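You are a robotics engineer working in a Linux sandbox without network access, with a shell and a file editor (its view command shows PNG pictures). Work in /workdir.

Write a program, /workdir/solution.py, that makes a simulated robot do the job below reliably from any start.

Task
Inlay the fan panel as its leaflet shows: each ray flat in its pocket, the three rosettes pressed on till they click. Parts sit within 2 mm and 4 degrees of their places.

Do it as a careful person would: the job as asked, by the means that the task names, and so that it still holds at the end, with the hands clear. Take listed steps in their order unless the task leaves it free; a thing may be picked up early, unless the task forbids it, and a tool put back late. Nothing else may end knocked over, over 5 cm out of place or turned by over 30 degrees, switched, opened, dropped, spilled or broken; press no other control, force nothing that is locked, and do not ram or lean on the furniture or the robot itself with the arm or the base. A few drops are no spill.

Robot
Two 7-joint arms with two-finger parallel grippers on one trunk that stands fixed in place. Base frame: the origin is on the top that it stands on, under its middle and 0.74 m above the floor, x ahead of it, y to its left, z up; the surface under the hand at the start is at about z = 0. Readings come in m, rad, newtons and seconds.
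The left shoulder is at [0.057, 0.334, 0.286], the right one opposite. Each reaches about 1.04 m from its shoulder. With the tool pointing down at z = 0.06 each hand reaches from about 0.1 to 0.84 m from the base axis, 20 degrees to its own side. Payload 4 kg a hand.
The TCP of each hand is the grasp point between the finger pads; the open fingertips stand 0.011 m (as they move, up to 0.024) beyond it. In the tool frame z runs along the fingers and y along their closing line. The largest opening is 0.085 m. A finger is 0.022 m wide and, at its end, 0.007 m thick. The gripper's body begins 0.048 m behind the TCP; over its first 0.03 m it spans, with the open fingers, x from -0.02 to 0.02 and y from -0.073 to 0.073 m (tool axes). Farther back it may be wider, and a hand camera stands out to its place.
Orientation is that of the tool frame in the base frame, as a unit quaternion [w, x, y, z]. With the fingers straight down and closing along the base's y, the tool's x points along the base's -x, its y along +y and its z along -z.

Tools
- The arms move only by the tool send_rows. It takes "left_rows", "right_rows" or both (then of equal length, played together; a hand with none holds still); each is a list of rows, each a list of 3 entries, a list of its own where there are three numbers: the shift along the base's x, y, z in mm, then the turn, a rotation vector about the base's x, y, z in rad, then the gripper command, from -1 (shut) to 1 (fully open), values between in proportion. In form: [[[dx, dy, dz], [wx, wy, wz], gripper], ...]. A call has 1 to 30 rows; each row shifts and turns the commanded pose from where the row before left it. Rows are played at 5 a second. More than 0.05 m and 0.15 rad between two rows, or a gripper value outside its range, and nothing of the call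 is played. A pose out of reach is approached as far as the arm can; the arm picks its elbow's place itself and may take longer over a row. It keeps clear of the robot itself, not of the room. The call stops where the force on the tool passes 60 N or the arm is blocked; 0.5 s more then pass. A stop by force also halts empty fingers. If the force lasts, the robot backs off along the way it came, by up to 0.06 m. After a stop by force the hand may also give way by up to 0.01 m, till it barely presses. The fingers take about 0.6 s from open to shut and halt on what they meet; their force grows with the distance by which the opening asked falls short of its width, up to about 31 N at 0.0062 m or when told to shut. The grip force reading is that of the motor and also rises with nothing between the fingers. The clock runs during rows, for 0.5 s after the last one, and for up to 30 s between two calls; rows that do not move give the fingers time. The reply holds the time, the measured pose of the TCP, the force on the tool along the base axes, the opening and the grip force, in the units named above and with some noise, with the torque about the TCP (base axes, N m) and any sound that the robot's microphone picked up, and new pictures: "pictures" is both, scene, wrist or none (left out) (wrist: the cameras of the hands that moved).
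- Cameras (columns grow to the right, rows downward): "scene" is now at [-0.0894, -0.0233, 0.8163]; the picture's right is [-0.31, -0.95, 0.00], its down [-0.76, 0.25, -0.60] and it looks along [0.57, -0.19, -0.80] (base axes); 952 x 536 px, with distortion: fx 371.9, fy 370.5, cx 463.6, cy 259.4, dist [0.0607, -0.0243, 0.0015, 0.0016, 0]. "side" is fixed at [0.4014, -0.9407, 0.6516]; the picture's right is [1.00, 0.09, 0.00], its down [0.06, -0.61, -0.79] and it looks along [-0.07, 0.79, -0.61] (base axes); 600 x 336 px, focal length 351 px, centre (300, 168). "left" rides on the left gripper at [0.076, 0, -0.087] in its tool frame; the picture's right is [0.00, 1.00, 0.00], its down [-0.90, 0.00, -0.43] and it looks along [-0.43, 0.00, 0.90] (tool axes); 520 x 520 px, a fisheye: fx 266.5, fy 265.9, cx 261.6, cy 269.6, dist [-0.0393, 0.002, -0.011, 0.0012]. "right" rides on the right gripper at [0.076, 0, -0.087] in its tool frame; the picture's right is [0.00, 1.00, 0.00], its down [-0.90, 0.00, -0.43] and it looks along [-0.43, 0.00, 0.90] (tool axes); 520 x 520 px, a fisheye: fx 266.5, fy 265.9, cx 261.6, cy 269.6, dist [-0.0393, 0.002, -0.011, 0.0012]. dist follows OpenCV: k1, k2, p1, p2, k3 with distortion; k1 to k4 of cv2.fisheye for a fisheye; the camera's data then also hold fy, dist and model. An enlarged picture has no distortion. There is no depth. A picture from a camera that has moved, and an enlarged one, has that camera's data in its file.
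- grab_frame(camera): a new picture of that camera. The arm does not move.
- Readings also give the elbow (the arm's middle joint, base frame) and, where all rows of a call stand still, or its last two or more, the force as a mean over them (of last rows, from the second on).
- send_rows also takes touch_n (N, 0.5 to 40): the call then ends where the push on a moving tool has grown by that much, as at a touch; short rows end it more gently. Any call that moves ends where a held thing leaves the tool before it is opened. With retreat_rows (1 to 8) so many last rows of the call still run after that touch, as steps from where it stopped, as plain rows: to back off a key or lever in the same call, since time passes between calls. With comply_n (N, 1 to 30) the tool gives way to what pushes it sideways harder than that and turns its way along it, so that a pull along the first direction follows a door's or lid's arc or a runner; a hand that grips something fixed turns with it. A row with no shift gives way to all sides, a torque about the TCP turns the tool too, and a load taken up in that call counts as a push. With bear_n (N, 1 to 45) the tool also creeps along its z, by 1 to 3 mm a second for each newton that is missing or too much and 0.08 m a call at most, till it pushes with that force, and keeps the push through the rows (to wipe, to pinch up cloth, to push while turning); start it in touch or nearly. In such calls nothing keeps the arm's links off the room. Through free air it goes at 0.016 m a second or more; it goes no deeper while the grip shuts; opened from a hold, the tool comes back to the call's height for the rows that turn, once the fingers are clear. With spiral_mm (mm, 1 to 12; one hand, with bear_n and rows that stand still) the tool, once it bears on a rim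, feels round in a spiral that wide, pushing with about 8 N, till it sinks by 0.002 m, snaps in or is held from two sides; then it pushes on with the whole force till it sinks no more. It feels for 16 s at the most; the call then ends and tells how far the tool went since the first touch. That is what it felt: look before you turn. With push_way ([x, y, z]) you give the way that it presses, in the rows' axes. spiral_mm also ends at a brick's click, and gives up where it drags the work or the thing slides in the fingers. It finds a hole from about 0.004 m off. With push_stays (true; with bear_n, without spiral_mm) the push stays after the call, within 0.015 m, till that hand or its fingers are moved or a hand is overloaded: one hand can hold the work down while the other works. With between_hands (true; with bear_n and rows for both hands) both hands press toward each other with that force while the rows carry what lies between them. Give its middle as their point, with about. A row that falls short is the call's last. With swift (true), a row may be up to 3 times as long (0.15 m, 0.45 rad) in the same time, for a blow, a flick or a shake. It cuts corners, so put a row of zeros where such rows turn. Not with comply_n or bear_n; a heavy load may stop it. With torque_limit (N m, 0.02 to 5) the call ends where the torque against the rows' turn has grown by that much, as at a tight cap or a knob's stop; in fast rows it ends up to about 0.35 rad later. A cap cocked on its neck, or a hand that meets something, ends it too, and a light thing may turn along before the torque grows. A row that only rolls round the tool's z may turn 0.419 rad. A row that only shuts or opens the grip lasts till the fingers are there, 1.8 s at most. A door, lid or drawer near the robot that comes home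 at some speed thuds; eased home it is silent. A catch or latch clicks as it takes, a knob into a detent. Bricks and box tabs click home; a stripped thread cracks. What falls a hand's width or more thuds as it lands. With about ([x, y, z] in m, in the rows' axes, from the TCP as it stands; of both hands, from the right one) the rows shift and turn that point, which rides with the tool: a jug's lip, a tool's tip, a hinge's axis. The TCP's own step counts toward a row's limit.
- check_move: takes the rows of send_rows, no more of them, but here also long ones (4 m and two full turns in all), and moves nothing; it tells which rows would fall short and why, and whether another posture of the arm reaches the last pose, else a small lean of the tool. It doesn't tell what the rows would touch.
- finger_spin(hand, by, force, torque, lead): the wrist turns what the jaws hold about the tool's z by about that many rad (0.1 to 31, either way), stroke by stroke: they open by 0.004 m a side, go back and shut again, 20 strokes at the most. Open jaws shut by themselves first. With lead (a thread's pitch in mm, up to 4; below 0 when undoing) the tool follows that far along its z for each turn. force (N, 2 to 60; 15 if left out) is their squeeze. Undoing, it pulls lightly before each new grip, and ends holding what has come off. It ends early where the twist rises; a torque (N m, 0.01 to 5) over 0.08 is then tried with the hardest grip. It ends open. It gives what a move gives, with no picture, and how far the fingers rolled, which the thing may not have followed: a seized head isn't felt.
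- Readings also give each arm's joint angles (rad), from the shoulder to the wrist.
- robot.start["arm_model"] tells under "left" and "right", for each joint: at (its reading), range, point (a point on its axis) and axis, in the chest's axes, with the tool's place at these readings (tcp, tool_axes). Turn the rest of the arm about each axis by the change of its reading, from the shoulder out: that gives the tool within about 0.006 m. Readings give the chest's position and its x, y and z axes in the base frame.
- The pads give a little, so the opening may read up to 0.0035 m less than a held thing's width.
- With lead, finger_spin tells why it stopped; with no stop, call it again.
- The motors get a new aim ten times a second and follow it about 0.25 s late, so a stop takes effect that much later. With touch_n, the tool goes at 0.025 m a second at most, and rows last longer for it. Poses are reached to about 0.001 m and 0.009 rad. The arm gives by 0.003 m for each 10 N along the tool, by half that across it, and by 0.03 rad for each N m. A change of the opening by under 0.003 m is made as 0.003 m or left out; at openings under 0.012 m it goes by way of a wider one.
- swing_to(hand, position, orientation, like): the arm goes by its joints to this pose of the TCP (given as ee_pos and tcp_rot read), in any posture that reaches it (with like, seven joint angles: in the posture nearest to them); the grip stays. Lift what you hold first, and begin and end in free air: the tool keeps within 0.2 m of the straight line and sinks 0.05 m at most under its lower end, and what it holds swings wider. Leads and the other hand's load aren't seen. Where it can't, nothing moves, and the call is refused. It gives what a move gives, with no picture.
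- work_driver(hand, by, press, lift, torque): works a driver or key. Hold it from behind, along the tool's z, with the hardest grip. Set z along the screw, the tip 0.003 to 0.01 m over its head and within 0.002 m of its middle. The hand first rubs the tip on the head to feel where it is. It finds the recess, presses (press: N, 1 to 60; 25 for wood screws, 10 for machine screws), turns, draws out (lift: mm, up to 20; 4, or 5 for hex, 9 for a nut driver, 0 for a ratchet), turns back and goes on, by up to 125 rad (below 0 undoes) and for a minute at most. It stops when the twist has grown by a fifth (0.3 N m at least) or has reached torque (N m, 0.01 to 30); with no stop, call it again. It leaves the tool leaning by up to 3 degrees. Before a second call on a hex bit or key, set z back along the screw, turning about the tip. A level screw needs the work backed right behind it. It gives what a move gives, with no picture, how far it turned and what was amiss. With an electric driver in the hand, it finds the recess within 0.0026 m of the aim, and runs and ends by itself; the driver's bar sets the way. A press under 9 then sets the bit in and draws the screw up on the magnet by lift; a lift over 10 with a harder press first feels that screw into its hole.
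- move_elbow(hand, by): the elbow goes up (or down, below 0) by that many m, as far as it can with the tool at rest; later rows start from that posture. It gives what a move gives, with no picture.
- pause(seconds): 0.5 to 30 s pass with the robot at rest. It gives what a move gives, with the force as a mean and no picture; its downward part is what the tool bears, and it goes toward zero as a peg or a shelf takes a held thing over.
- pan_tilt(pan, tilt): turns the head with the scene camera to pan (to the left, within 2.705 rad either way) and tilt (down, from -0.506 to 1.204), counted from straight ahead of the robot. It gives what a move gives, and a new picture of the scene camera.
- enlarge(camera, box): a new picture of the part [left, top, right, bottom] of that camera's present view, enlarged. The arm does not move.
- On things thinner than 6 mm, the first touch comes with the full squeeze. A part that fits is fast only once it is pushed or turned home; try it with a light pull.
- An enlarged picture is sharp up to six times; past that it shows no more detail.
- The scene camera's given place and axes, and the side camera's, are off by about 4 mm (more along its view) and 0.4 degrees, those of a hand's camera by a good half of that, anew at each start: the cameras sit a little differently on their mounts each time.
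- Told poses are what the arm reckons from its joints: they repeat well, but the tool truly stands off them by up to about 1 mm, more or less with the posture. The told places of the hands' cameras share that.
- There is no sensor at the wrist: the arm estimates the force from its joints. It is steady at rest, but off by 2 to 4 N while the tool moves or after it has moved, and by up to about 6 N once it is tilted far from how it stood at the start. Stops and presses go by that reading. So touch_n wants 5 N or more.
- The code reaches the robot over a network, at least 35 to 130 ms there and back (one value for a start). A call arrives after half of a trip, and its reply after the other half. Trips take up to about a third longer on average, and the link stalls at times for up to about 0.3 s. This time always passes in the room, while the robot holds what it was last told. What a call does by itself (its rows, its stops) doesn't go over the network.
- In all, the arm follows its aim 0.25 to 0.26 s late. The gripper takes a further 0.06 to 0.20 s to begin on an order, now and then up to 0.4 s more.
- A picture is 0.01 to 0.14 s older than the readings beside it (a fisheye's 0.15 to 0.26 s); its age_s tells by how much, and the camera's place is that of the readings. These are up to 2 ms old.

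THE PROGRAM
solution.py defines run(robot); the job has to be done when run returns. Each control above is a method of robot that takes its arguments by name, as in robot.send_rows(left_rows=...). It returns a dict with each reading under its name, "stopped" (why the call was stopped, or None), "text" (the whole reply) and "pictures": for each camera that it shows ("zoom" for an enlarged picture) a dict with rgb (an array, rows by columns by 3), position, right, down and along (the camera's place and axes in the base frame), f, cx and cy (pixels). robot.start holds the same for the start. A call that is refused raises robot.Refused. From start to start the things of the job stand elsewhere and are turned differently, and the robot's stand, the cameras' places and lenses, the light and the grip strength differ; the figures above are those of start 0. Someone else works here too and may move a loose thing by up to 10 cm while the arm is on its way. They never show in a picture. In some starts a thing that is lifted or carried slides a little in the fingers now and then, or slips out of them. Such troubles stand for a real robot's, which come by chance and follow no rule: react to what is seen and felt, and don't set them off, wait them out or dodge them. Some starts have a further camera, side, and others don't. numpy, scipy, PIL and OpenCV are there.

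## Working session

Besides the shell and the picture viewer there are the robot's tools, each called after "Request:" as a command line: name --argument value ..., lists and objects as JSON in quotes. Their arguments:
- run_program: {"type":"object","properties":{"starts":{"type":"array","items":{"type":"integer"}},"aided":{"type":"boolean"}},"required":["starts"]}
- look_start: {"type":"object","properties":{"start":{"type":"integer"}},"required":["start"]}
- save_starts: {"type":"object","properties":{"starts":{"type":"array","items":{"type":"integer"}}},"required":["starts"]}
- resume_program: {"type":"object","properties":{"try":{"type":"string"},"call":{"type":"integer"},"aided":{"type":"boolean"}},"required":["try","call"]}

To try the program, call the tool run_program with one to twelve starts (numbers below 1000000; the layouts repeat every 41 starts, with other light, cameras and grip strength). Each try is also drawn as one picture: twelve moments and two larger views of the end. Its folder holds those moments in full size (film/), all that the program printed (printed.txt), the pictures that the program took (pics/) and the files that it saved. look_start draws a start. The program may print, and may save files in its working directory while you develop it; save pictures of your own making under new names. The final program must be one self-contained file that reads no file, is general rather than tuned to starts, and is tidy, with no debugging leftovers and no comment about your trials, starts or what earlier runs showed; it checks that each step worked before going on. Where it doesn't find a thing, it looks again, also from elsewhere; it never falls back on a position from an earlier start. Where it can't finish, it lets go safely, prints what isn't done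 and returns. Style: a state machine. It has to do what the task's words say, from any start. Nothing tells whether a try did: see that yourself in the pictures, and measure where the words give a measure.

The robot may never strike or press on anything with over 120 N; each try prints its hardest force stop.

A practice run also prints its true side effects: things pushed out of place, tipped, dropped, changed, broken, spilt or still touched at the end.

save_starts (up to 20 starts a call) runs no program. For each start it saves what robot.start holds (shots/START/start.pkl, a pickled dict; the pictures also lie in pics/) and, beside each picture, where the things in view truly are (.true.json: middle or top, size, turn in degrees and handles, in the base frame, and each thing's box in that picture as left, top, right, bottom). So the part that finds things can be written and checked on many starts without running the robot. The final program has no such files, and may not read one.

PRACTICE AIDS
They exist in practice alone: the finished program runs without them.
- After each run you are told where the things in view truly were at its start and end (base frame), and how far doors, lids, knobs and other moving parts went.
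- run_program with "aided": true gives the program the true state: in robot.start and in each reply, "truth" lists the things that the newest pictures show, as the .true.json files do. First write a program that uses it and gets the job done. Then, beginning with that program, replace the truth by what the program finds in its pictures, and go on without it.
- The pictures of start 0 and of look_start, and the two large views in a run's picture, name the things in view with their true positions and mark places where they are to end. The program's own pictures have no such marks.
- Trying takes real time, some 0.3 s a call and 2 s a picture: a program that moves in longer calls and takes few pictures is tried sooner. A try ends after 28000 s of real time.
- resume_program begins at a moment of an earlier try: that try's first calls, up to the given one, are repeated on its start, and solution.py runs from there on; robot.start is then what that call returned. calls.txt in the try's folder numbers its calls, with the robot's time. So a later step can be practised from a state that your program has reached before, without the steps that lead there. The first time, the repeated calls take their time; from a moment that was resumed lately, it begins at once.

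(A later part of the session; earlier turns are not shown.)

Request:
run_program --starts '[100,101,102,103,104,105,106,107,108,109,110,111]' --aided true

```text
start 100: the program ran to its end; ended at 535 s after 355 calls; force stops 0; side effects: none; picture: runs/045_start100/film.png
truly, at the start (base frame, m): fan panel middle [0.313, -0.002, 0.021], turned -90.0 degrees; walnut ray middle [0.355, 0.29, 0.021], turned -90.0 degrees; lime ray middle [0.245, -0.283, 0.021], turned 90.0 degrees; cherry ray middle [0.235, 0.29, 0.021], turned -90.0 degrees; lime ray middle [0.415, 0.29, 0.021], turned 90.0 degrees; walnut ray middle [0.382, -0.413, 0.021], turned 96.0 degrees; lime ray middle [0.497, -0.313, 0.021], turned -95.0 degrees; cherry ray middle [0.315, -0.283, 0.021], turned -90.0 degrees; lime ray middle [0.295, 0.29, 0.021], turned 90.0 degrees; walnut ray middle [0.475, 0.29, 0.021], turned -90.0 degrees; large rosette middle [0.208, -0.431, 0.02], turned 159.0 degrees; small rosette middle [0.255, 0.41, 0.02], turned -90.0 degrees; small rosette middle [0.345, 0.41, 0.02], turned -90.0 degrees; ray board middle [0.355, 0.335, 0.005], turned -90.0 degrees; fan panel leaflet middle [0.625, 0.081, 0.133], turned -90.0 degrees; duster middle [0.557, 0.542, 0.018], its own corners [[0.616, 0.599, 0.003], [0.659, 0.522, 0.007], [0.42, 0.49, 0.001], [0.588, 0.615, 0.009]], 31% lying open
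truly, at the end (base frame, m): fan panel middle [0.313, -0.001, 0.021], turned -89.0 degrees; walnut ray middle [0.352, -0.001, 0.032], turned 1.0 degrees; lime ray middle [0.345, 0.033, 0.032], turned 21.0 degrees; cherry ray middle [0.329, -0.065, 0.032], turned -39.0 degrees; lime ray middle [0.301, 0.085, 0.032], turned 60.0 degrees; walnut ray middle [0.27, -0.1, 0.032], turned -80.0 degrees; lime ray middle [0.302, -0.088, 0.032], turned -59.0 degrees; cherry ray middle [0.328, 0.063, 0.032], turned 41.0 degrees; lime ray middle [0.346, -0.035, 0.032], turned -19.0 degrees; walnut ray middle [0.268, 0.096, 0.032], turned 80.0 degrees; large rosette middle [0.252, -0.002, 0.043], turned 91.0 degrees; small rosette middle [0.226, -0.16, 0.039], turned -90.0 degrees; small rosette middle [0.223, 0.156, 0.039], turned -89.0 degrees; orange t-shirt middle [0.291, 0.577, 0.043], its own corners (two of the hem, then the upper outer ends) [[0.3, 0.483, 0.004], [0.274, 0.587, 0.002], [0.419, 0.497, 0.011], [0.225, 0.512, 0.001]], the middle of its top edge [0.324, 0.687, 0.004], 12% lying open; duster middle [0.557, 0.542, 0.018], its own corners [[0.616, 0.599, 0.003], [0.659, 0.522, 0.007], [0.42, 0.49, 0.001], [0.588, 0.615, 0.009]], 31% lying open; rosette board middle [0.355, -0.335, 0.005], turned -90.0 degrees
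The fan panel is inlaid.

start 101: the program ran to its end; ended at 549 s after 363 calls; force stops 0; side effects: none; picture: runs/045_start101/film.png
truly, at the start (base frame, m): fan panel middle [0.33, -0.096, 0.021], turned -91.0 degrees; walnut ray middle [0.355, 0.19, 0.021], turned -90.0 degrees; lime ray middle [0.245, -0.383, 0.021], turned 90.0 degrees; cherry ray middle [0.235, 0.19, 0.021], turned -90.0 degrees; lime ray middle [0.415, 0.19, 0.021], turned 90.0 degrees; walnut ray middle [0.405, -0.521, 0.021], turned -159.0 degrees; lime ray middle [0.561, -0.377, 0.016], turned -145.0 degrees; cherry ray middle [0.315, -0.383, 0.021], turned -90.0 degrees; lime ray middle [0.295, 0.19, 0.021], turned 90.0 degrees; walnut ray middle [0.475, 0.19, 0.021], turned -90.0 degrees; large rosette middle [0.196, -0.547, 0.02], turned 70.0 degrees; small rosette middle [0.255, 0.31, 0.02], turned -90.0 degrees; small rosette middle [0.34, 0.292, 0.02], turned 15.0 degrees; fan panel leaflet middle [0.62, -0.1, 0.133], turned -90.0 degrees; ray board middle [0.355, 0.235, 0.005], turned -90.0 degrees; rosette board middle [0.355, -0.435, 0.005], turned -90.0 degrees
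truly, at the end (base frame, m): fan panel middle [0.331, -0.096, 0.021], turned -91.0 degrees; walnut ray middle [0.285, -0.193, 0.032], turned -81.0 degrees; lime ray middle [0.364, -0.063, 0.032], turned 19.0 degrees; cherry ray middle [0.347, -0.033, 0.032], turned 39.0 degrees; lime ray middle [0.322, -0.01, 0.032], turned 59.0 degrees; walnut ray middle [0.37, -0.097, 0.032], turned -1.0 degrees; lime ray middle [0.317, -0.182, 0.032], turned -61.0 degrees; cherry ray middle [0.345, -0.161, 0.032], turned -41.0 degrees; lime ray middle [0.363, -0.131, 0.032], turned -21.0 degrees; walnut ray middle [0.289, 0.002, 0.032], turned 79.0 degrees; large rosette middle [0.27, -0.095, 0.043], turned 29.0 degrees; small rosette middle [0.239, -0.252, 0.039], turned -46.0 degrees; small rosette middle [0.246, 0.064, 0.039], turned -1.0 degrees; orange t-shirt middle [0.291, 0.477, 0.043], its own corners (two of the hem, then the upper outer ends) [[0.3, 0.383, 0.004], [0.274, 0.487, 0.002], [0.419, 0.397, 0.011], [0.225, 0.412, 0.001]], the middle of its top edge [0.324, 0.587, 0.004], 12% lying open; rosette board middle [0.355, -0.435, 0.005], turned -90.0 degrees; duster middle [0.557, 0.442, 0.018], its own corners [[0.616, 0.499, 0.003], [0.659, 0.422, 0.007], [0.42, 0.39, 0.001], [0.587, 0.515, 0.009]], 31% lying open
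The fan panel is inlaid.

start 102: the program ran to its end; ended at 587 s after 370 calls; force stops 0; side effects: none; picture: runs/045_start102/film.png
truly, at the start (base frame, m): fan panel middle [0.251, -0.002, 0.021], turned 96.0 degrees; walnut ray middle [0.305, 0.29, 0.021], turned -90.0 degrees; lime ray middle [0.195, -0.283, 0.021], turned 90.0 degrees; cherry ray middle [0.185, 0.29, 0.021], turned -90.0 degrees; lime ray middle [0.365, 0.29, 0.021], turned 90.0 degrees; walnut ray middle [0.556, -0.283, 0.012], turned 75.0 degrees; lime ray middle [0.334, -0.383, 0.021], turned -83.0 degrees; cherry ray middle [0.265, -0.283, 0.021], turned -90.0 degrees; lime ray middle [0.245, 0.29, 0.021], turned 90.0 degrees; walnut ray middle [0.425, 0.29, 0.021], turned -90.0 degrees; large rosette middle [0.191, -0.42, 0.02], turned -78.0 degrees; small rosette middle [0.205, 0.41, 0.02], turned -90.0 degrees; small rosette middle [0.316, 0.41, 0.02], turned 34.0 degrees; fan panel leaflet middle [0.582, 0.019, 0.133], turned -90.0 degrees; ray board middle [0.305, 0.335, 0.005], turned -90.0 degrees; duster middle [0.507, 0.542, 0.018], its own corners [[0.566, 0.599, 0.003], [0.608, 0.522, 0.007], [0.37, 0.49, 0.001], [0.537, 0.615, 0.009]], 31% lying open
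truly, at the end (base frame, m): fan panel middle [0.251, -0.002, 0.021], turned 96.0 degrees; walnut ray middle [0.306, -0.095, 0.032], turned -94.0 degrees; lime ray middle [0.223, -0.04, 0.032], turned -154.0 degrees; cherry ray middle [0.229, 0.06, 0.032], turned 146.0 degrees; lime ray middle [0.215, 0.028, 0.032], turned 166.0 degrees; walnut ray middle [0.285, 0.1, 0.032], turned 106.0 degrees; lime ray middle [0.271, -0.087, 0.032], turned -114.0 degrees; cherry ray middle [0.243, -0.068, 0.032], turned -134.0 degrees; lime ray middle [0.254, 0.085, 0.032], turned 126.0 degrees; walnut ray middle [0.213, -0.006, 0.032], turned -174.0 degrees; large rosette middle [0.312, 0.005, 0.043], turned -24.0 degrees; small rosette middle [0.356, -0.15, 0.039], turned -84.0 degrees; small rosette middle [0.322, 0.164, 0.039], turned 6.0 degrees; duster middle [0.507, 0.542, 0.018], its own corners [[0.566, 0.599, 0.003], [0.608, 0.522, 0.007], [0.37, 0.49, 0.001], [0.537, 0.615, 0.009]], 31% lying open; orange t-shirt middle [0.241, 0.577, 0.043], its own corners (two of the hem, then the upper outer ends) [[0.25, 0.483, 0.004], [0.224, 0.587, 0.002], [0.369, 0.497, 0.011], [0.175, 0.512, 0.001]], the middle of its top edge [0.274, 0.687, 0.004], 12% lying open; rosette board middle [0.305, -0.335, 0.005], turned -90.0 degrees
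The fan panel is inlaid.

start 103: the program ran to its end; ended at 516 s after 352 calls; force stops 0; side effects: none; picture: runs/045_start103/film.png
truly, at the start (base frame, m): fan panel middle [0.305, -0.097, 0.021], turned -90.0 degrees; walnut ray middle [0.355, 0.19, 0.021], turned -90.0 degrees; lime ray middle [0.245, -0.383, 0.021], turned 90.0 degrees; cherry ray middle [0.235, 0.19, 0.021], turned -90.0 degrees; lime ray middle [0.415, 0.19, 0.021], turned 90.0 degrees; walnut ray middle [0.385, -0.383, 0.021], turned 90.0 degrees; lime ray middle [0.487, -0.471, 0.021], turned -134.0 degrees; cherry ray middle [0.315, -0.383, 0.021], turned -90.0 degrees; lime ray middle [0.295, 0.19, 0.021], turned 90.0 degrees; walnut ray middle [0.503, 0.227, 0.021], turned -64.0 degrees; large rosette middle [0.256, -0.546, 0.02], turned -79.0 degrees; small rosette middle [0.261, 0.295, 0.02], turned 115.0 degrees; small rosette middle [0.412, 0.314, 0.02], turned -178.0 degrees; fan panel leaflet middle [0.631, -0.088, 0.133], turned -91.0 degrees; ray board middle [0.355, 0.235, 0.005], turned -90.0 degrees; rosette board middle [0.355, -0.435, 0.005], turned -90.0 degrees
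truly, at the end (base frame, m): fan panel middle [0.305, -0.097, 0.021], turned -90.0 degrees; walnut ray middle [0.343, -0.098, 0.032], turned 0.0 degrees; lime ray middle [0.338, -0.132, 0.032], turned -20.0 degrees; cherry ray middle [0.32, -0.034, 0.032], turned 40.0 degrees; lime ray middle [0.338, -0.064, 0.032], turned 20.0 degrees; walnut ray middle [0.261, -0.195, 0.032], turned -80.0 degrees; lime ray middle [0.294, -0.184, 0.032], turned -60.0 degrees; cherry ray middle [0.32, -0.161, 0.032], turned -40.0 degrees; lime ray middle [0.294, -0.011, 0.032], turned 60.0 degrees; walnut ray middle [0.261, 0.001, 0.032], turned 80.0 degrees; large rosette middle [0.244, -0.098, 0.043], turned -90.0 degrees; small rosette middle [0.217, -0.256, 0.039], turned 135.0 degrees; small rosette middle [0.216, 0.06, 0.039], turned -180.0 degrees; orange t-shirt middle [0.291, 0.477, 0.043], its own corners (two of the hem, then the upper outer ends) [[0.3, 0.383, 0.004], [0.274, 0.487, 0.002], [0.419, 0.397, 0.011], [0.225, 0.412, 0.001]], the middle of its top edge [0.324, 0.587, 0.004], 12% lying open; rosette board middle [0.355, -0.435, 0.005], turned -90.0 degrees; duster middle [0.557, 0.442, 0.018], its own corners [[0.616, 0.499, 0.003], [0.659, 0.422, 0.007], [0.42, 0.39, 0.001], [0.587, 0.515, 0.009]], 31% lying open
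The fan panel is inlaid.

start 104: the program ran to its end; ended at 530 s after 356 calls; force stops 0; side effects: none; picture: runs/045_start104/film.png
truly, at the start (base frame, m): fan panel middle [0.327, -0.04, 0.021], turned -91.0 degrees; walnut ray middle [0.355, 0.24, 0.021], turned -90.0 degrees; lime ray middle [0.245, -0.333, 0.021], turned 90.0 degrees; cherry ray middle [0.235, 0.24, 0.021], turned -90.0 degrees; lime ray middle [0.415, 0.24, 0.021], turned 90.0 degrees; walnut ray middle [0.445, -0.314, 0.021], turned 53.0 degrees; lime ray middle [0.481, -0.455, 0.021], turned 170.0 degrees; cherry ray middle [0.315, -0.333, 0.021], turned -90.0 degrees; lime ray middle [0.295, 0.24, 0.021], turned 90.0 degrees; walnut ray middle [0.528, 0.245, 0.019], turned 178.0 degrees; large rosette middle [0.332, -0.496, 0.02], turned 100.0 degrees; small rosette middle [0.255, 0.36, 0.02], turned -90.0 degrees; small rosette middle [0.345, 0.36, 0.02], turned -90.0 degrees; fan panel leaflet middle [0.62, -0.05, 0.133], turned -90.0 degrees; ray board middle [0.355, 0.285, 0.005], turned -90.0 degrees; duster middle [0.557, 0.492, 0.018], its own corners [[0.616, 0.549, 0.003], [0.659, 0.472, 0.007], [0.42, 0.44, 0.001], [0.587, 0.565, 0.009]], 31% lying open
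truly, at the end (base frame, m): fan panel middle [0.327, -0.04, 0.021], turned -91.0 degrees; walnut ray middle [0.365, -0.04, 0.032], turned -1.0 degrees; lime ray middle [0.358, -0.074, 0.032], turned -21.0 degrees; cherry ray middle [0.342, 0.024, 0.032], turned 39.0 degrees; lime ray middle [0.317, 0.047, 0.032], turned 59.0 degrees; walnut ray middle [0.282, -0.137, 0.032], turned -81.0 degrees; lime ray middle [0.314, -0.126, 0.032], turned -61.0 degrees; cherry ray middle [0.341, -0.104, 0.032], turned -41.0 degrees; lime ray middle [0.36, -0.006, 0.032], turned 19.0 degrees; walnut ray middle [0.284, 0.059, 0.032], turned 79.0 degrees; large rosette middle [0.266, -0.039, 0.043], turned 89.0 degrees; small rosette middle [0.236, -0.196, 0.039], turned -91.0 degrees; small rosette middle [0.241, 0.12, 0.039], turned -91.0 degrees; orange t-shirt middle [0.291, 0.527, 0.043], its own corners (two of the hem, then the upper outer ends) [[0.3, 0.433, 0.004], [0.274, 0.537, 0.002], [0.419, 0.447, 0.011], [0.225, 0.462, 0.001]], the middle of its top edge [0.324, 0.637, 0.004], 12% lying open; duster middle [0.557, 0.492, 0.018], its own corners [[0.616, 0.549, 0.003], [0.659, 0.472, 0.007], [0.42, 0.44, 0.001], [0.587, 0.565, 0.009]], 31% lying open; rosette board middle [0.355, -0.385, 0.005], turned -90.0 degrees
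The fan panel is inlaid.

start 105: the program ran to its end; ended at 751 s after 399 calls; force stops 0; side effects: none; picture: runs/045_start105/film.png
truly, at the start (base frame, m): fan panel middle [0.292, 0.003, 0.021], turned 5.0 degrees; walnut ray middle [0.355, 0.24, 0.021], turned -90.0 degrees; lime ray middle [0.225, -0.313, 0.021], turned 66.0 degrees; cherry ray middle [0.235, 0.24, 0.021], turned -90.0 degrees; lime ray middle [0.415, 0.24, 0.021], turned 90.0 degrees; walnut ray middle [0.429, -0.359, 0.021], turned 80.0 degrees; lime ray middle [0.521, -0.381, 0.017], turned -92.0 degrees; cherry ray middle [0.315, -0.333, 0.021], turned -90.0 degrees; lime ray middle [0.295, 0.24, 0.021], turned 90.0 degrees; walnut ray middle [0.475, 0.24, 0.021], turned -90.0 degrees; large rosette middle [0.364, -0.494, 0.02], turned 101.0 degrees; small rosette middle [0.401, 0.347, 0.02], turned -98.0 degrees; small rosette middle [0.331, 0.352, 0.02], turned -102.0 degrees; fan panel leaflet middle [0.627, -0.058, 0.133], turned -91.0 degrees; ray board middle [0.355, 0.285, 0.005], turned -90.0 degrees; duster middle [0.557, 0.492, 0.018], its own corners [[0.616, 0.549, 0.003], [0.659, 0.472, 0.007], [0.42, 0.44, 0.001], [0.588, 0.565, 0.009]], 31% lying open
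truly, at the end (base frame, m): fan panel middle [0.292, 0.003, 0.021], turned 5.0 degrees; walnut ray middle [0.394, -0.033, 0.032], turned 15.0 degrees; lime ray middle [0.379, -0.002, 0.032], turned 35.0 degrees; cherry ray middle [0.355, 0.023, 0.032], turned 55.0 degrees; lime ray middle [0.256, 0.032, 0.032], turned 115.0 degrees; walnut ray middle [0.289, 0.041, 0.032], turned 95.0 degrees; lime ray middle [0.207, -0.016, 0.032], turned 155.0 degrees; cherry ray middle [0.227, 0.013, 0.032], turned 135.0 degrees; lime ray middle [0.324, 0.038, 0.032], turned 75.0 degrees; walnut ray middle [0.198, -0.049, 0.032], turned 175.0 degrees; large rosette middle [0.297, -0.058, 0.043], turned 95.0 degrees; small rosette middle [0.457, -0.072, 0.039], turned -85.0 degrees; small rosette middle [0.142, -0.098, 0.039], turned -85.0 degrees; orange t-shirt middle [0.291, 0.527, 0.043], its own corners (two of the hem, then the upper outer ends) [[0.3, 0.433, 0.004], [0.274, 0.537, 0.002], [0.419, 0.447, 0.011], [0.225, 0.462, 0.001]], the middle of its top edge [0.324, 0.637, 0.004], 12% lying open; duster middle [0.557, 0.492, 0.018], its own corners [[0.616, 0.549, 0.003], [0.659, 0.472, 0.007], [0.42, 0.44, 0.001], [0.588, 0.565, 0.009]], 31% lying open; rosette board middle [0.355, -0.385, 0.005], turned -90.0 degrees
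The fan panel is inlaid.

start 106: the program ran to its end; ended at 539 s after 369 calls; force stops 0; side effects: none; picture: runs/045_start106/film.png
truly, at the start (base frame, m): fan panel middle [0.264, -0.063, 0.021], turned -176.0 degrees; walnut ray middle [0.355, 0.19, 0.021], turned -90.0 degrees; lime ray middle [0.213, -0.362, 0.021], turned 36.0 degrees; cherry ray middle [0.235, 0.19, 0.021], turned -90.0 degrees; lime ray middle [0.415, 0.19, 0.021], turned 90.0 degrees; walnut ray middle [0.385, -0.383, 0.021], turned 90.0 degrees; lime ray middle [0.53, -0.444, 0.018], turned -158.0 degrees; cherry ray middle [0.315, -0.383, 0.021], turned -90.0 degrees; lime ray middle [0.295, 0.19, 0.021], turned 90.0 degrees; walnut ray middle [0.526, 0.215, 0.019], turned 169.0 degrees; large rosette middle [0.225, -0.56, 0.02], turned 15.0 degrees; small rosette middle [0.255, 0.31, 0.02], turned -90.0 degrees; small rosette middle [0.429, 0.315, 0.02], turned 105.0 degrees; fan panel leaflet middle [0.62, -0.1, 0.133], turned -90.0 degrees; ray board middle [0.355, 0.235, 0.005], turned -90.0 degrees; duster middle [0.557, 0.442, 0.018], its own corners [[0.616, 0.499, 0.003], [0.659, 0.422, 0.007], [0.42, 0.39, 0.001], [0.587, 0.515, 0.009]], 31% lying open
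truly, at the end (base frame, m): fan panel middle [0.264, -0.063, 0.021], turned -177.0 degrees; walnut ray middle [0.266, -0.102, 0.032], turned -87.0 degrees; lime ray middle [0.349, -0.047, 0.032], turned -27.0 degrees; cherry ray middle [0.329, -0.075, 0.032], turned -47.0 degrees; lime ray middle [0.177, -0.057, 0.032], turned -146.0 degrees; walnut ray middle [0.163, -0.025, 0.032], turned -167.0 degrees; lime ray middle [0.3, -0.094, 0.032], turned -67.0 degrees; cherry ray middle [0.201, -0.082, 0.032], turned -127.0 degrees; lime ray middle [0.232, -0.098, 0.032], turned -106.0 degrees; walnut ray middle [0.36, -0.014, 0.032], turned -6.0 degrees; large rosette middle [0.26, -0.002, 0.043], turned 4.0 degrees; small rosette middle [0.101, 0.015, 0.039], turned -87.0 degrees; small rosette middle [0.417, 0.034, 0.039], turned 94.0 degrees; orange t-shirt middle [0.291, 0.477, 0.043], its own corners (two of the hem, then the upper outer ends) [[0.3, 0.383, 0.004], [0.274, 0.487, 0.002], [0.419, 0.397, 0.011], [0.225, 0.412, 0.001]], the middle of its top edge [0.324, 0.587, 0.004], 12% lying open; rosette board middle [0.355, -0.435, 0.005], turned -90.0 degrees; duster middle [0.557, 0.442, 0.018], its own corners [[0.616, 0.499, 0.003], [0.659, 0.422, 0.007], [0.42, 0.39, 0.001], [0.587, 0.515, 0.009]], 31% lying open
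The fan panel is inlaid.

start 107: the program ran to its end; ended at 529 s after 359 calls; force stops 0; side effects: none; picture: runs/045_start107/film.png
truly, at the start (base frame, m): fan panel middle [0.328, -0.041, 0.021], turned -88.0 degrees; walnut ray middle [0.355, 0.24, 0.021], turned -90.0 degrees; lime ray middle [0.245, -0.333, 0.021], turned 90.0 degrees; cherry ray middle [0.235, 0.24, 0.021], turned -90.0 degrees; lime ray middle [0.415, 0.24, 0.021], turned 90.0 degrees; walnut ray middle [0.393, -0.318, 0.021], turned 111.0 degrees; lime ray middle [0.497, -0.413, 0.021], turned 70.0 degrees; cherry ray middle [0.315, -0.333, 0.021], turned -90.0 degrees; lime ray middle [0.295, 0.24, 0.021], turned 90.0 degrees; walnut ray middle [0.475, 0.24, 0.021], turned -90.0 degrees; large rosette middle [0.344, -0.487, 0.02], turned -158.0 degrees; small rosette middle [0.433, 0.344, 0.02], turned -31.0 degrees; small rosette middle [0.247, 0.353, 0.02], turned 80.0 degrees; fan panel leaflet middle [0.63, -0.088, 0.133], turned -90.0 degrees; ray board middle [0.355, 0.285, 0.005], turned -90.0 degrees; duster middle [0.557, 0.492, 0.018], its own corners [[0.616, 0.549, 0.003], [0.659, 0.472, 0.007], [0.42, 0.44, 0.001], [0.587, 0.565, 0.009]], 31% lying open
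truly, at the end (base frame, m): fan panel middle [0.328, -0.041, 0.021], turned -88.0 degrees; walnut ray middle [0.366, -0.04, 0.032], turned 2.0 degrees; lime ray middle [0.362, -0.074, 0.032], turned -17.0 degrees; cherry ray middle [0.341, 0.023, 0.032], turned 42.0 degrees; lime ray middle [0.359, -0.006, 0.032], turned 23.0 degrees; walnut ray middle [0.288, -0.141, 0.032], turned -78.0 degrees; lime ray middle [0.32, -0.128, 0.032], turned -58.0 degrees; cherry ray middle [0.345, -0.105, 0.032], turned -38.0 degrees; lime ray middle [0.313, 0.044, 0.032], turned 62.0 degrees; walnut ray middle [0.28, 0.054, 0.032], turned 82.0 degrees; large rosette middle [0.267, -0.044, 0.043], turned -177.0 degrees; small rosette middle [0.233, 0.113, 0.039], turned -42.0 degrees; small rosette middle [0.246, -0.203, 0.039], turned 93.0 degrees; orange t-shirt middle [0.291, 0.527, 0.043], its own corners (two of the hem, then the upper outer ends) [[0.3, 0.433, 0.004], [0.274, 0.537, 0.002], [0.419, 0.447, 0.011], [0.225, 0.462, 0.001]], the middle of its top edge [0.324, 0.637, 0.004], 12% lying open; duster middle [0.557, 0.492, 0.018], its own corners [[0.616, 0.549, 0.003], [0.659, 0.472, 0.007], [0.42, 0.44, 0.001], [0.587, 0.565, 0.009]], 31% lying open; rosette board middle [0.355, -0.385, 0.005], turned -90.0 degrees
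The fan panel is inlaid.

start 108: the program ran to its end; ended at 612 s after 394 calls; force stops 0; side effects: none; picture: runs/045_start108/film.png
truly, at the start (base frame, m): fan panel middle [0.29, -0.007, 0.021], turned -159.0 degrees; walnut ray middle [0.355, 0.29, 0.021], turned -90.0 degrees; lime ray middle [0.245, -0.283, 0.021], turned 90.0 degrees; cherry ray middle [0.235, 0.29, 0.021], turned -90.0 degrees; lime ray middle [0.415, 0.29, 0.021], turned 90.0 degrees; walnut ray middle [0.441, -0.303, 0.021], turned 81.0 degrees; lime ray middle [0.523, -0.34, 0.016], turned 99.0 degrees; cherry ray middle [0.315, -0.283, 0.021], turned -90.0 degrees; lime ray middle [0.295, 0.29, 0.021], turned 90.0 degrees; walnut ray middle [0.516, 0.317, 0.021], turned -171.0 degrees; large rosette middle [0.195, -0.455, 0.019], turned 142.0 degrees; small rosette middle [0.421, 0.418, 0.02], turned -37.0 degrees; small rosette middle [0.251, 0.406, 0.02], turned 131.0 degrees; fan panel leaflet middle [0.62, 0.0, 0.133], turned -90.0 degrees; ray board middle [0.355, 0.335, 0.005], turned -90.0 degrees; rosette board middle [0.355, -0.335, 0.005], turned -90.0 degrees
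truly, at the end (base frame, m): fan panel middle [0.29, -0.007, 0.021], turned -159.0 degrees; walnut ray middle [0.183, 0.0, 0.032], turned -150.0 degrees; lime ray middle [0.205, -0.027, 0.032], turned -129.0 degrees; cherry ray middle [0.355, 0.001, 0.032], turned -29.0 degrees; lime ray middle [0.367, 0.034, 0.032], turned -10.0 degrees; walnut ray middle [0.303, -0.043, 0.032], turned -70.0 degrees; lime ray middle [0.269, -0.049, 0.032], turned -90.0 degrees; cherry ray middle [0.235, -0.043, 0.032], turned -109.0 degrees; lime ray middle [0.333, -0.025, 0.032], turned -49.0 degrees; walnut ray middle [0.366, 0.069, 0.032], turned 11.0 degrees; large rosette middle [0.268, 0.05, 0.043], turned 141.0 degrees; small rosette middle [0.406, 0.131, 0.039], turned -25.0 degrees; small rosette middle [0.111, 0.02, 0.039], turned 155.0 degrees; orange t-shirt middle [0.291, 0.577, 0.043], its own corners (two of the hem, then the upper outer ends) [[0.3, 0.483, 0.004], [0.274, 0.587, 0.002], [0.419, 0.497, 0.011], [0.225, 0.512, 0.001]], the middle of its top edge [0.324, 0.687, 0.004], 12% lying open; duster middle [0.557, 0.542, 0.018], its own corners [[0.616, 0.599, 0.003], [0.659, 0.522, 0.007], [0.42, 0.49, 0.001], [0.588, 0.615, 0.009]], 31% lying open; ray board middle [0.355, 0.335, 0.005], turned -90.0 degrees
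The fan panel is inlaid.

start 109: the program ran to its end; ended at 537 s after 354 calls; force stops 0; side effects: none; picture: runs/045_start109/film.png
truly, at the start (base frame, m): fan panel middle [0.323, 0.051, 0.021], turned -90.0 degrees; walnut ray middle [0.355, 0.34, 0.021], turned -90.0 degrees; lime ray middle [0.241, -0.241, 0.021], turned 87.0 degrees; cherry ray middle [0.235, 0.34, 0.021], turned -90.0 degrees; lime ray middle [0.415, 0.34, 0.021], turned 90.0 degrees; walnut ray middle [0.381, -0.248, 0.021], turned 87.0 degrees; lime ray middle [0.513, -0.269, 0.021], turned -153.0 degrees; cherry ray middle [0.311, -0.244, 0.021], turned -93.0 degrees; lime ray middle [0.295, 0.34, 0.021], turned 90.0 degrees; walnut ray middle [0.475, 0.34, 0.021], turned -90.0 degrees; large rosette middle [0.271, -0.362, 0.02], turned -93.0 degrees; small rosette middle [0.303, 0.452, 0.02], turned -35.0 degrees; small rosette middle [0.415, 0.449, 0.02], turned 128.0 degrees; fan panel leaflet middle [0.631, 0.043, 0.133], turned -90.0 degrees; ray board middle [0.355, 0.385, 0.005], turned -90.0 degrees; duster middle [0.557, 0.592, 0.018], its own corners [[0.616, 0.649, 0.003], [0.658, 0.572, 0.007], [0.42, 0.54, 0.001], [0.587, 0.665, 0.009]], 31% lying open
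truly, at the end (base frame, m): fan panel middle [0.323, 0.051, 0.021], turned -90.0 degrees; walnut ray middle [0.361, 0.051, 0.032], turned -1.0 degrees; lime ray middle [0.355, 0.016, 0.032], turned -20.0 degrees; cherry ray middle [0.338, -0.014, 0.032], turned -40.0 degrees; lime ray middle [0.312, 0.137, 0.032], turned 60.0 degrees; walnut ray middle [0.278, -0.047, 0.032], turned -80.0 degrees; lime ray middle [0.311, -0.036, 0.032], turned -60.0 degrees; cherry ray middle [0.338, 0.115, 0.032], turned 40.0 degrees; lime ray middle [0.355, 0.085, 0.032], turned 20.0 degrees; walnut ray middle [0.279, 0.149, 0.032], turned 80.0 degrees; large rosette middle [0.261, 0.051, 0.043], turned 180.0 degrees; small rosette middle [0.235, 0.209, 0.039], turned -46.0 degrees; small rosette middle [0.234, -0.107, 0.039], turned 135.0 degrees; orange t-shirt middle [0.291, 0.627, 0.043], its own corners (two of the hem, then the upper outer ends) [[0.3, 0.533, 0.004], [0.274, 0.637, 0.002], [0.419, 0.547, 0.011], [0.225, 0.562, 0.001]], the middle of its top edge [0.324, 0.737, 0.004], 12% lying open; duster middle [0.557, 0.592, 0.018], its own corners [[0.616, 0.649, 0.003], [0.658, 0.572, 0.007], [0.42, 0.54, 0.001], [0.587, 0.665, 0.009]], 31% lying open; ray board middle [0.355, 0.385, 0.005], turned -90.0 degrees
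The fan panel is inlaid.

start 110: the program ran to its end; ended at 583 s after 382 calls; force stops 0; side effects: none; picture: runs/045_start110/film.png
truly, at the start (base frame, m): fan panel middle [0.317, -0.049, 0.021], turned -94.0 degrees; walnut ray middle [0.355, 0.24, 0.021], turned -90.0 degrees; lime ray middle [0.245, -0.333, 0.021], turned 90.0 degrees; cherry ray middle [0.235, 0.24, 0.021], turned -90.0 degrees; lime ray middle [0.415, 0.24, 0.021], turned 90.0 degrees; walnut ray middle [0.412, -0.363, 0.021], turned 66.0 degrees; lime ray middle [0.538, -0.382, 0.017], turned -60.0 degrees; cherry ray middle [0.315, -0.333, 0.021], turned -90.0 degrees; lime ray middle [0.295, 0.24, 0.021], turned 90.0 degrees; walnut ray middle [0.521, 0.241, 0.017], turned 99.0 degrees; large rosette middle [0.259, -0.494, 0.02], turned 40.0 degrees; small rosette middle [0.328, 0.36, 0.02], turned 159.0 degrees; small rosette middle [0.426, 0.365, 0.02], turned 108.0 degrees; fan panel leaflet middle [0.631, -0.089, 0.133], turned -90.0 degrees; ray board middle [0.355, 0.285, 0.005], turned -90.0 degrees; duster middle [0.557, 0.492, 0.018], its own corners [[0.616, 0.549, 0.003], [0.659, 0.472, 0.007], [0.42, 0.44, 0.001], [0.588, 0.565, 0.009]], 31% lying open
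truly, at the end (base frame, m): fan panel middle [0.317, -0.049, 0.021], turned -94.0 degrees; walnut ray middle [0.356, -0.052, 0.032], turned -4.0 degrees; lime ray middle [0.352, -0.018, 0.032], turned 15.0 degrees; cherry ray middle [0.338, 0.013, 0.032], turned 36.0 degrees; lime ray middle [0.313, 0.038, 0.032], turned 56.0 degrees; walnut ray middle [0.266, -0.144, 0.032], turned -85.0 degrees; lime ray middle [0.299, -0.134, 0.032], turned -65.0 degrees; cherry ray middle [0.327, -0.115, 0.032], turned -45.0 degrees; lime ray middle [0.347, -0.086, 0.032], turned -24.0 degrees; walnut ray middle [0.281, 0.052, 0.032], turned 76.0 degrees; large rosette middle [0.256, -0.045, 0.043], turned 25.0 degrees; small rosette middle [0.241, 0.115, 0.039], turned 176.0 degrees; small rosette middle [0.217, -0.2, 0.039], turned 131.0 degrees; orange t-shirt middle [0.291, 0.527, 0.043], its own corners (two of the hem, then the upper outer ends) [[0.3, 0.433, 0.004], [0.274, 0.537, 0.002], [0.419, 0.447, 0.011], [0.225, 0.462, 0.001]], the middle of its top edge [0.324, 0.637, 0.004], 12% lying open; duster middle [0.557, 0.492, 0.018], its own corners [[0.616, 0.549, 0.003], [0.659, 0.472, 0.007], [0.42, 0.44, 0.001], [0.588, 0.565, 0.009]], 31% lying open; rosette board middle [0.355, -0.385, 0.005], turned -90.0 degrees
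The fan panel is inlaid.

start 111: the program ran to its end; ended at 570 s after 368 calls; force stops 0; side effects: none; picture: runs/045_start111/film.png
truly, at the start (base frame, m): fan panel middle [0.272, -0.024, 0.021], turned 15.0 degrees; walnut ray middle [0.355, 0.24, 0.021], turned -90.0 degrees; lime ray middle [0.245, -0.333, 0.021], turned 90.0 degrees; cherry ray middle [0.235, 0.24, 0.021], turned -90.0 degrees; lime ray middle [0.415, 0.24, 0.021], turned 90.0 degrees; walnut ray middle [0.385, -0.333, 0.021], turned 90.0 degrees; lime ray middle [0.518, -0.372, 0.021], turned -150.0 degrees; cherry ray middle [0.315, -0.333, 0.021], turned -90.0 degrees; lime ray middle [0.295, 0.24, 0.021], turned 90.0 degrees; walnut ray middle [0.513, 0.237, 0.02], turned 53.0 degrees; large rosette middle [0.242, -0.485, 0.02], turned 70.0 degrees; small rosette middle [0.255, 0.36, 0.02], turned -90.0 degrees; small rosette middle [0.408, 0.347, 0.02], turned 18.0 degrees; ray board middle [0.355, 0.285, 0.005], turned -90.0 degrees; fan panel leaflet middle [0.63, -0.069, 0.133], turned -91.0 degrees; rosette board middle [0.355, -0.385, 0.005], turned -90.0 degrees
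truly, at the end (base frame, m): fan panel middle [0.272, -0.024, 0.021], turned 14.0 degrees; walnut ray middle [0.188, -0.091, 0.032], turned -176.0 degrees; lime ray middle [0.358, -0.013, 0.032], turned 44.0 degrees; cherry ray middle [0.33, 0.007, 0.032], turned 64.0 degrees; lime ray middle [0.23, -0.001, 0.032], turned 125.0 degrees; walnut ray middle [0.262, 0.013, 0.032], turned 105.0 degrees; lime ray middle [0.191, -0.057, 0.032], turned 164.0 degrees; cherry ray middle [0.206, -0.025, 0.032], turned 145.0 degrees; lime ray middle [0.297, 0.016, 0.032], turned 84.0 degrees; walnut ray middle [0.378, -0.042, 0.032], turned 24.0 degrees; large rosette middle [0.287, -0.083, 0.043], turned 75.0 degrees; small rosette middle [0.447, -0.07, 0.039], turned -121.0 degrees; small rosette middle [0.141, -0.148, 0.039], turned 15.0 degrees; orange t-shirt middle [0.291, 0.527, 0.043], its own corners (two of the hem, then the upper outer ends) [[0.3, 0.433, 0.004], [0.274, 0.537, 0.002], [0.419, 0.447, 0.011], [0.225, 0.462, 0.001]], the middle of its top edge [0.324, 0.637, 0.004], 12% lying open; duster middle [0.557, 0.492, 0.018], its own corners [[0.616, 0.549, 0.003], [0.659, 0.472, 0.007], [0.42, 0.44, 0.001], [0.587, 0.565, 0.009]], 31% lying open; rosette board middle [0.355, -0.385, 0.005], turned -90.0 degrees
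The fan panel is inlaid.
```

```bash
cd /workdir; python3 dev/anom2.py 045; ls runs/045_start105 | grep -v fit_; cat dev/anom2.py; head -20 runs/045_start105/calls.txt | cut -c1-200
```

```text
045_start100 survey 1 approach 12 spiral 0 reach 0 drop 0 snap 26,18,18 retry@283
045_start101 survey 1 approach 12 spiral 0 reach 0 drop 0 snap 26,22,18 retry@95 true_up@327
045_start102 survey 1 approach 13 spiral 0 reach 0 drop 0 snap 26,22,18 look_around@37 retry@55
045_start103 survey 1 approach 12 spiral 1 reach 0 drop 0 snap 26,22,18
045_start104 survey 1 approach 12 spiral 2 reach 0 drop 0 snap 26,22,22
045_start105 survey 1 approach 22 spiral 0 reach 0 drop 0 snap 22,18,22 look_around@295 look_around@300 look_around@305 look_around@310 look_around@315 look_around@320 look_around@325 look_around@330 look_around@335 look_around@340
045_start106 survey 1 approach 13 spiral 0 reach 0 drop 1 snap 26,26,22 retry@146 lost@199 look_around@199
045_start107 survey 1 approach 12 spiral 1 reach 0 drop 0 snap 26,22,18
045_start108 survey 1 approach 14 spiral 1 reach 0 drop 1 snap 26,22,18 retry@69 look_around@119 lost@157 look_around@157 retry@333 true_up@353
045_start109 survey 1 approach 12 spiral 0 reach 0 drop 0 snap 30,22,18
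045_start110 survey 1 approach 14 spiral 0 reach 0 drop 2 snap 26,22,22 lost@68 look_around@68 lost@264 look_around@264
045_start111 survey 1 approach 13 spiral 1 reach 0 drop 0 snap 26,26,26 look_around@305
calls.txt
dev.txt
film
film.png
log.pkl
pics
printed.txt
snaps.pkl
solution.py
import sys,re,glob
# states off the plain path, with counts
for r in sorted(sum((glob.glob(f'/workdir/runs/{a}*') for a in sys.argv[1:]),[])):
    t=open(r+'/dev.txt').read(); st=re.findall(r'^\[\d+ c(\d+)\] (\w+)',t,re.M)
    odd=[f'{n}@{c}' for c,n in st if n in('look_around','retry','lost','refind_panel','true_up','put_back','tip','turn_over')]
    print(r.split('/')[-1],'survey',sum(n=='survey' for c,n in st),'approach',sum(n=='approach' for c,n in st),'spiral',t.count("'spiral_mm'"),'reach',t.count('out of reach'),'drop',t.count('left the tool'),'snap',','.join(re.findall(r"'bear_n': (\d+).*snap",t)),*odd,*re.findall(r'^(?:Stopping|Not done|Traceback).*',t,re.M))
1 0.2 s grab_frame
2 5.3 s send_rows
3 9.6 s swing_to
4 11.6 s send_rows
5 11.8 s grab_frame
6 17.1 s send_rows
7 17.2 s grab_frame
8 23.0 s send_rows
9 23.1 s grab_frame
10 30.2 s send_rows
11 34.0 s swing_to
12 38.8 s send_rows
13 43.4 s send_rows
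14 43.5 s grab_frame
15 49.1 s send_rows
16 49.2 s grab_frame
17 54.6 s send_rows
18 54.7 s grab_frame
19 58.6 s send_rows
20 63.4 s send_rows
```

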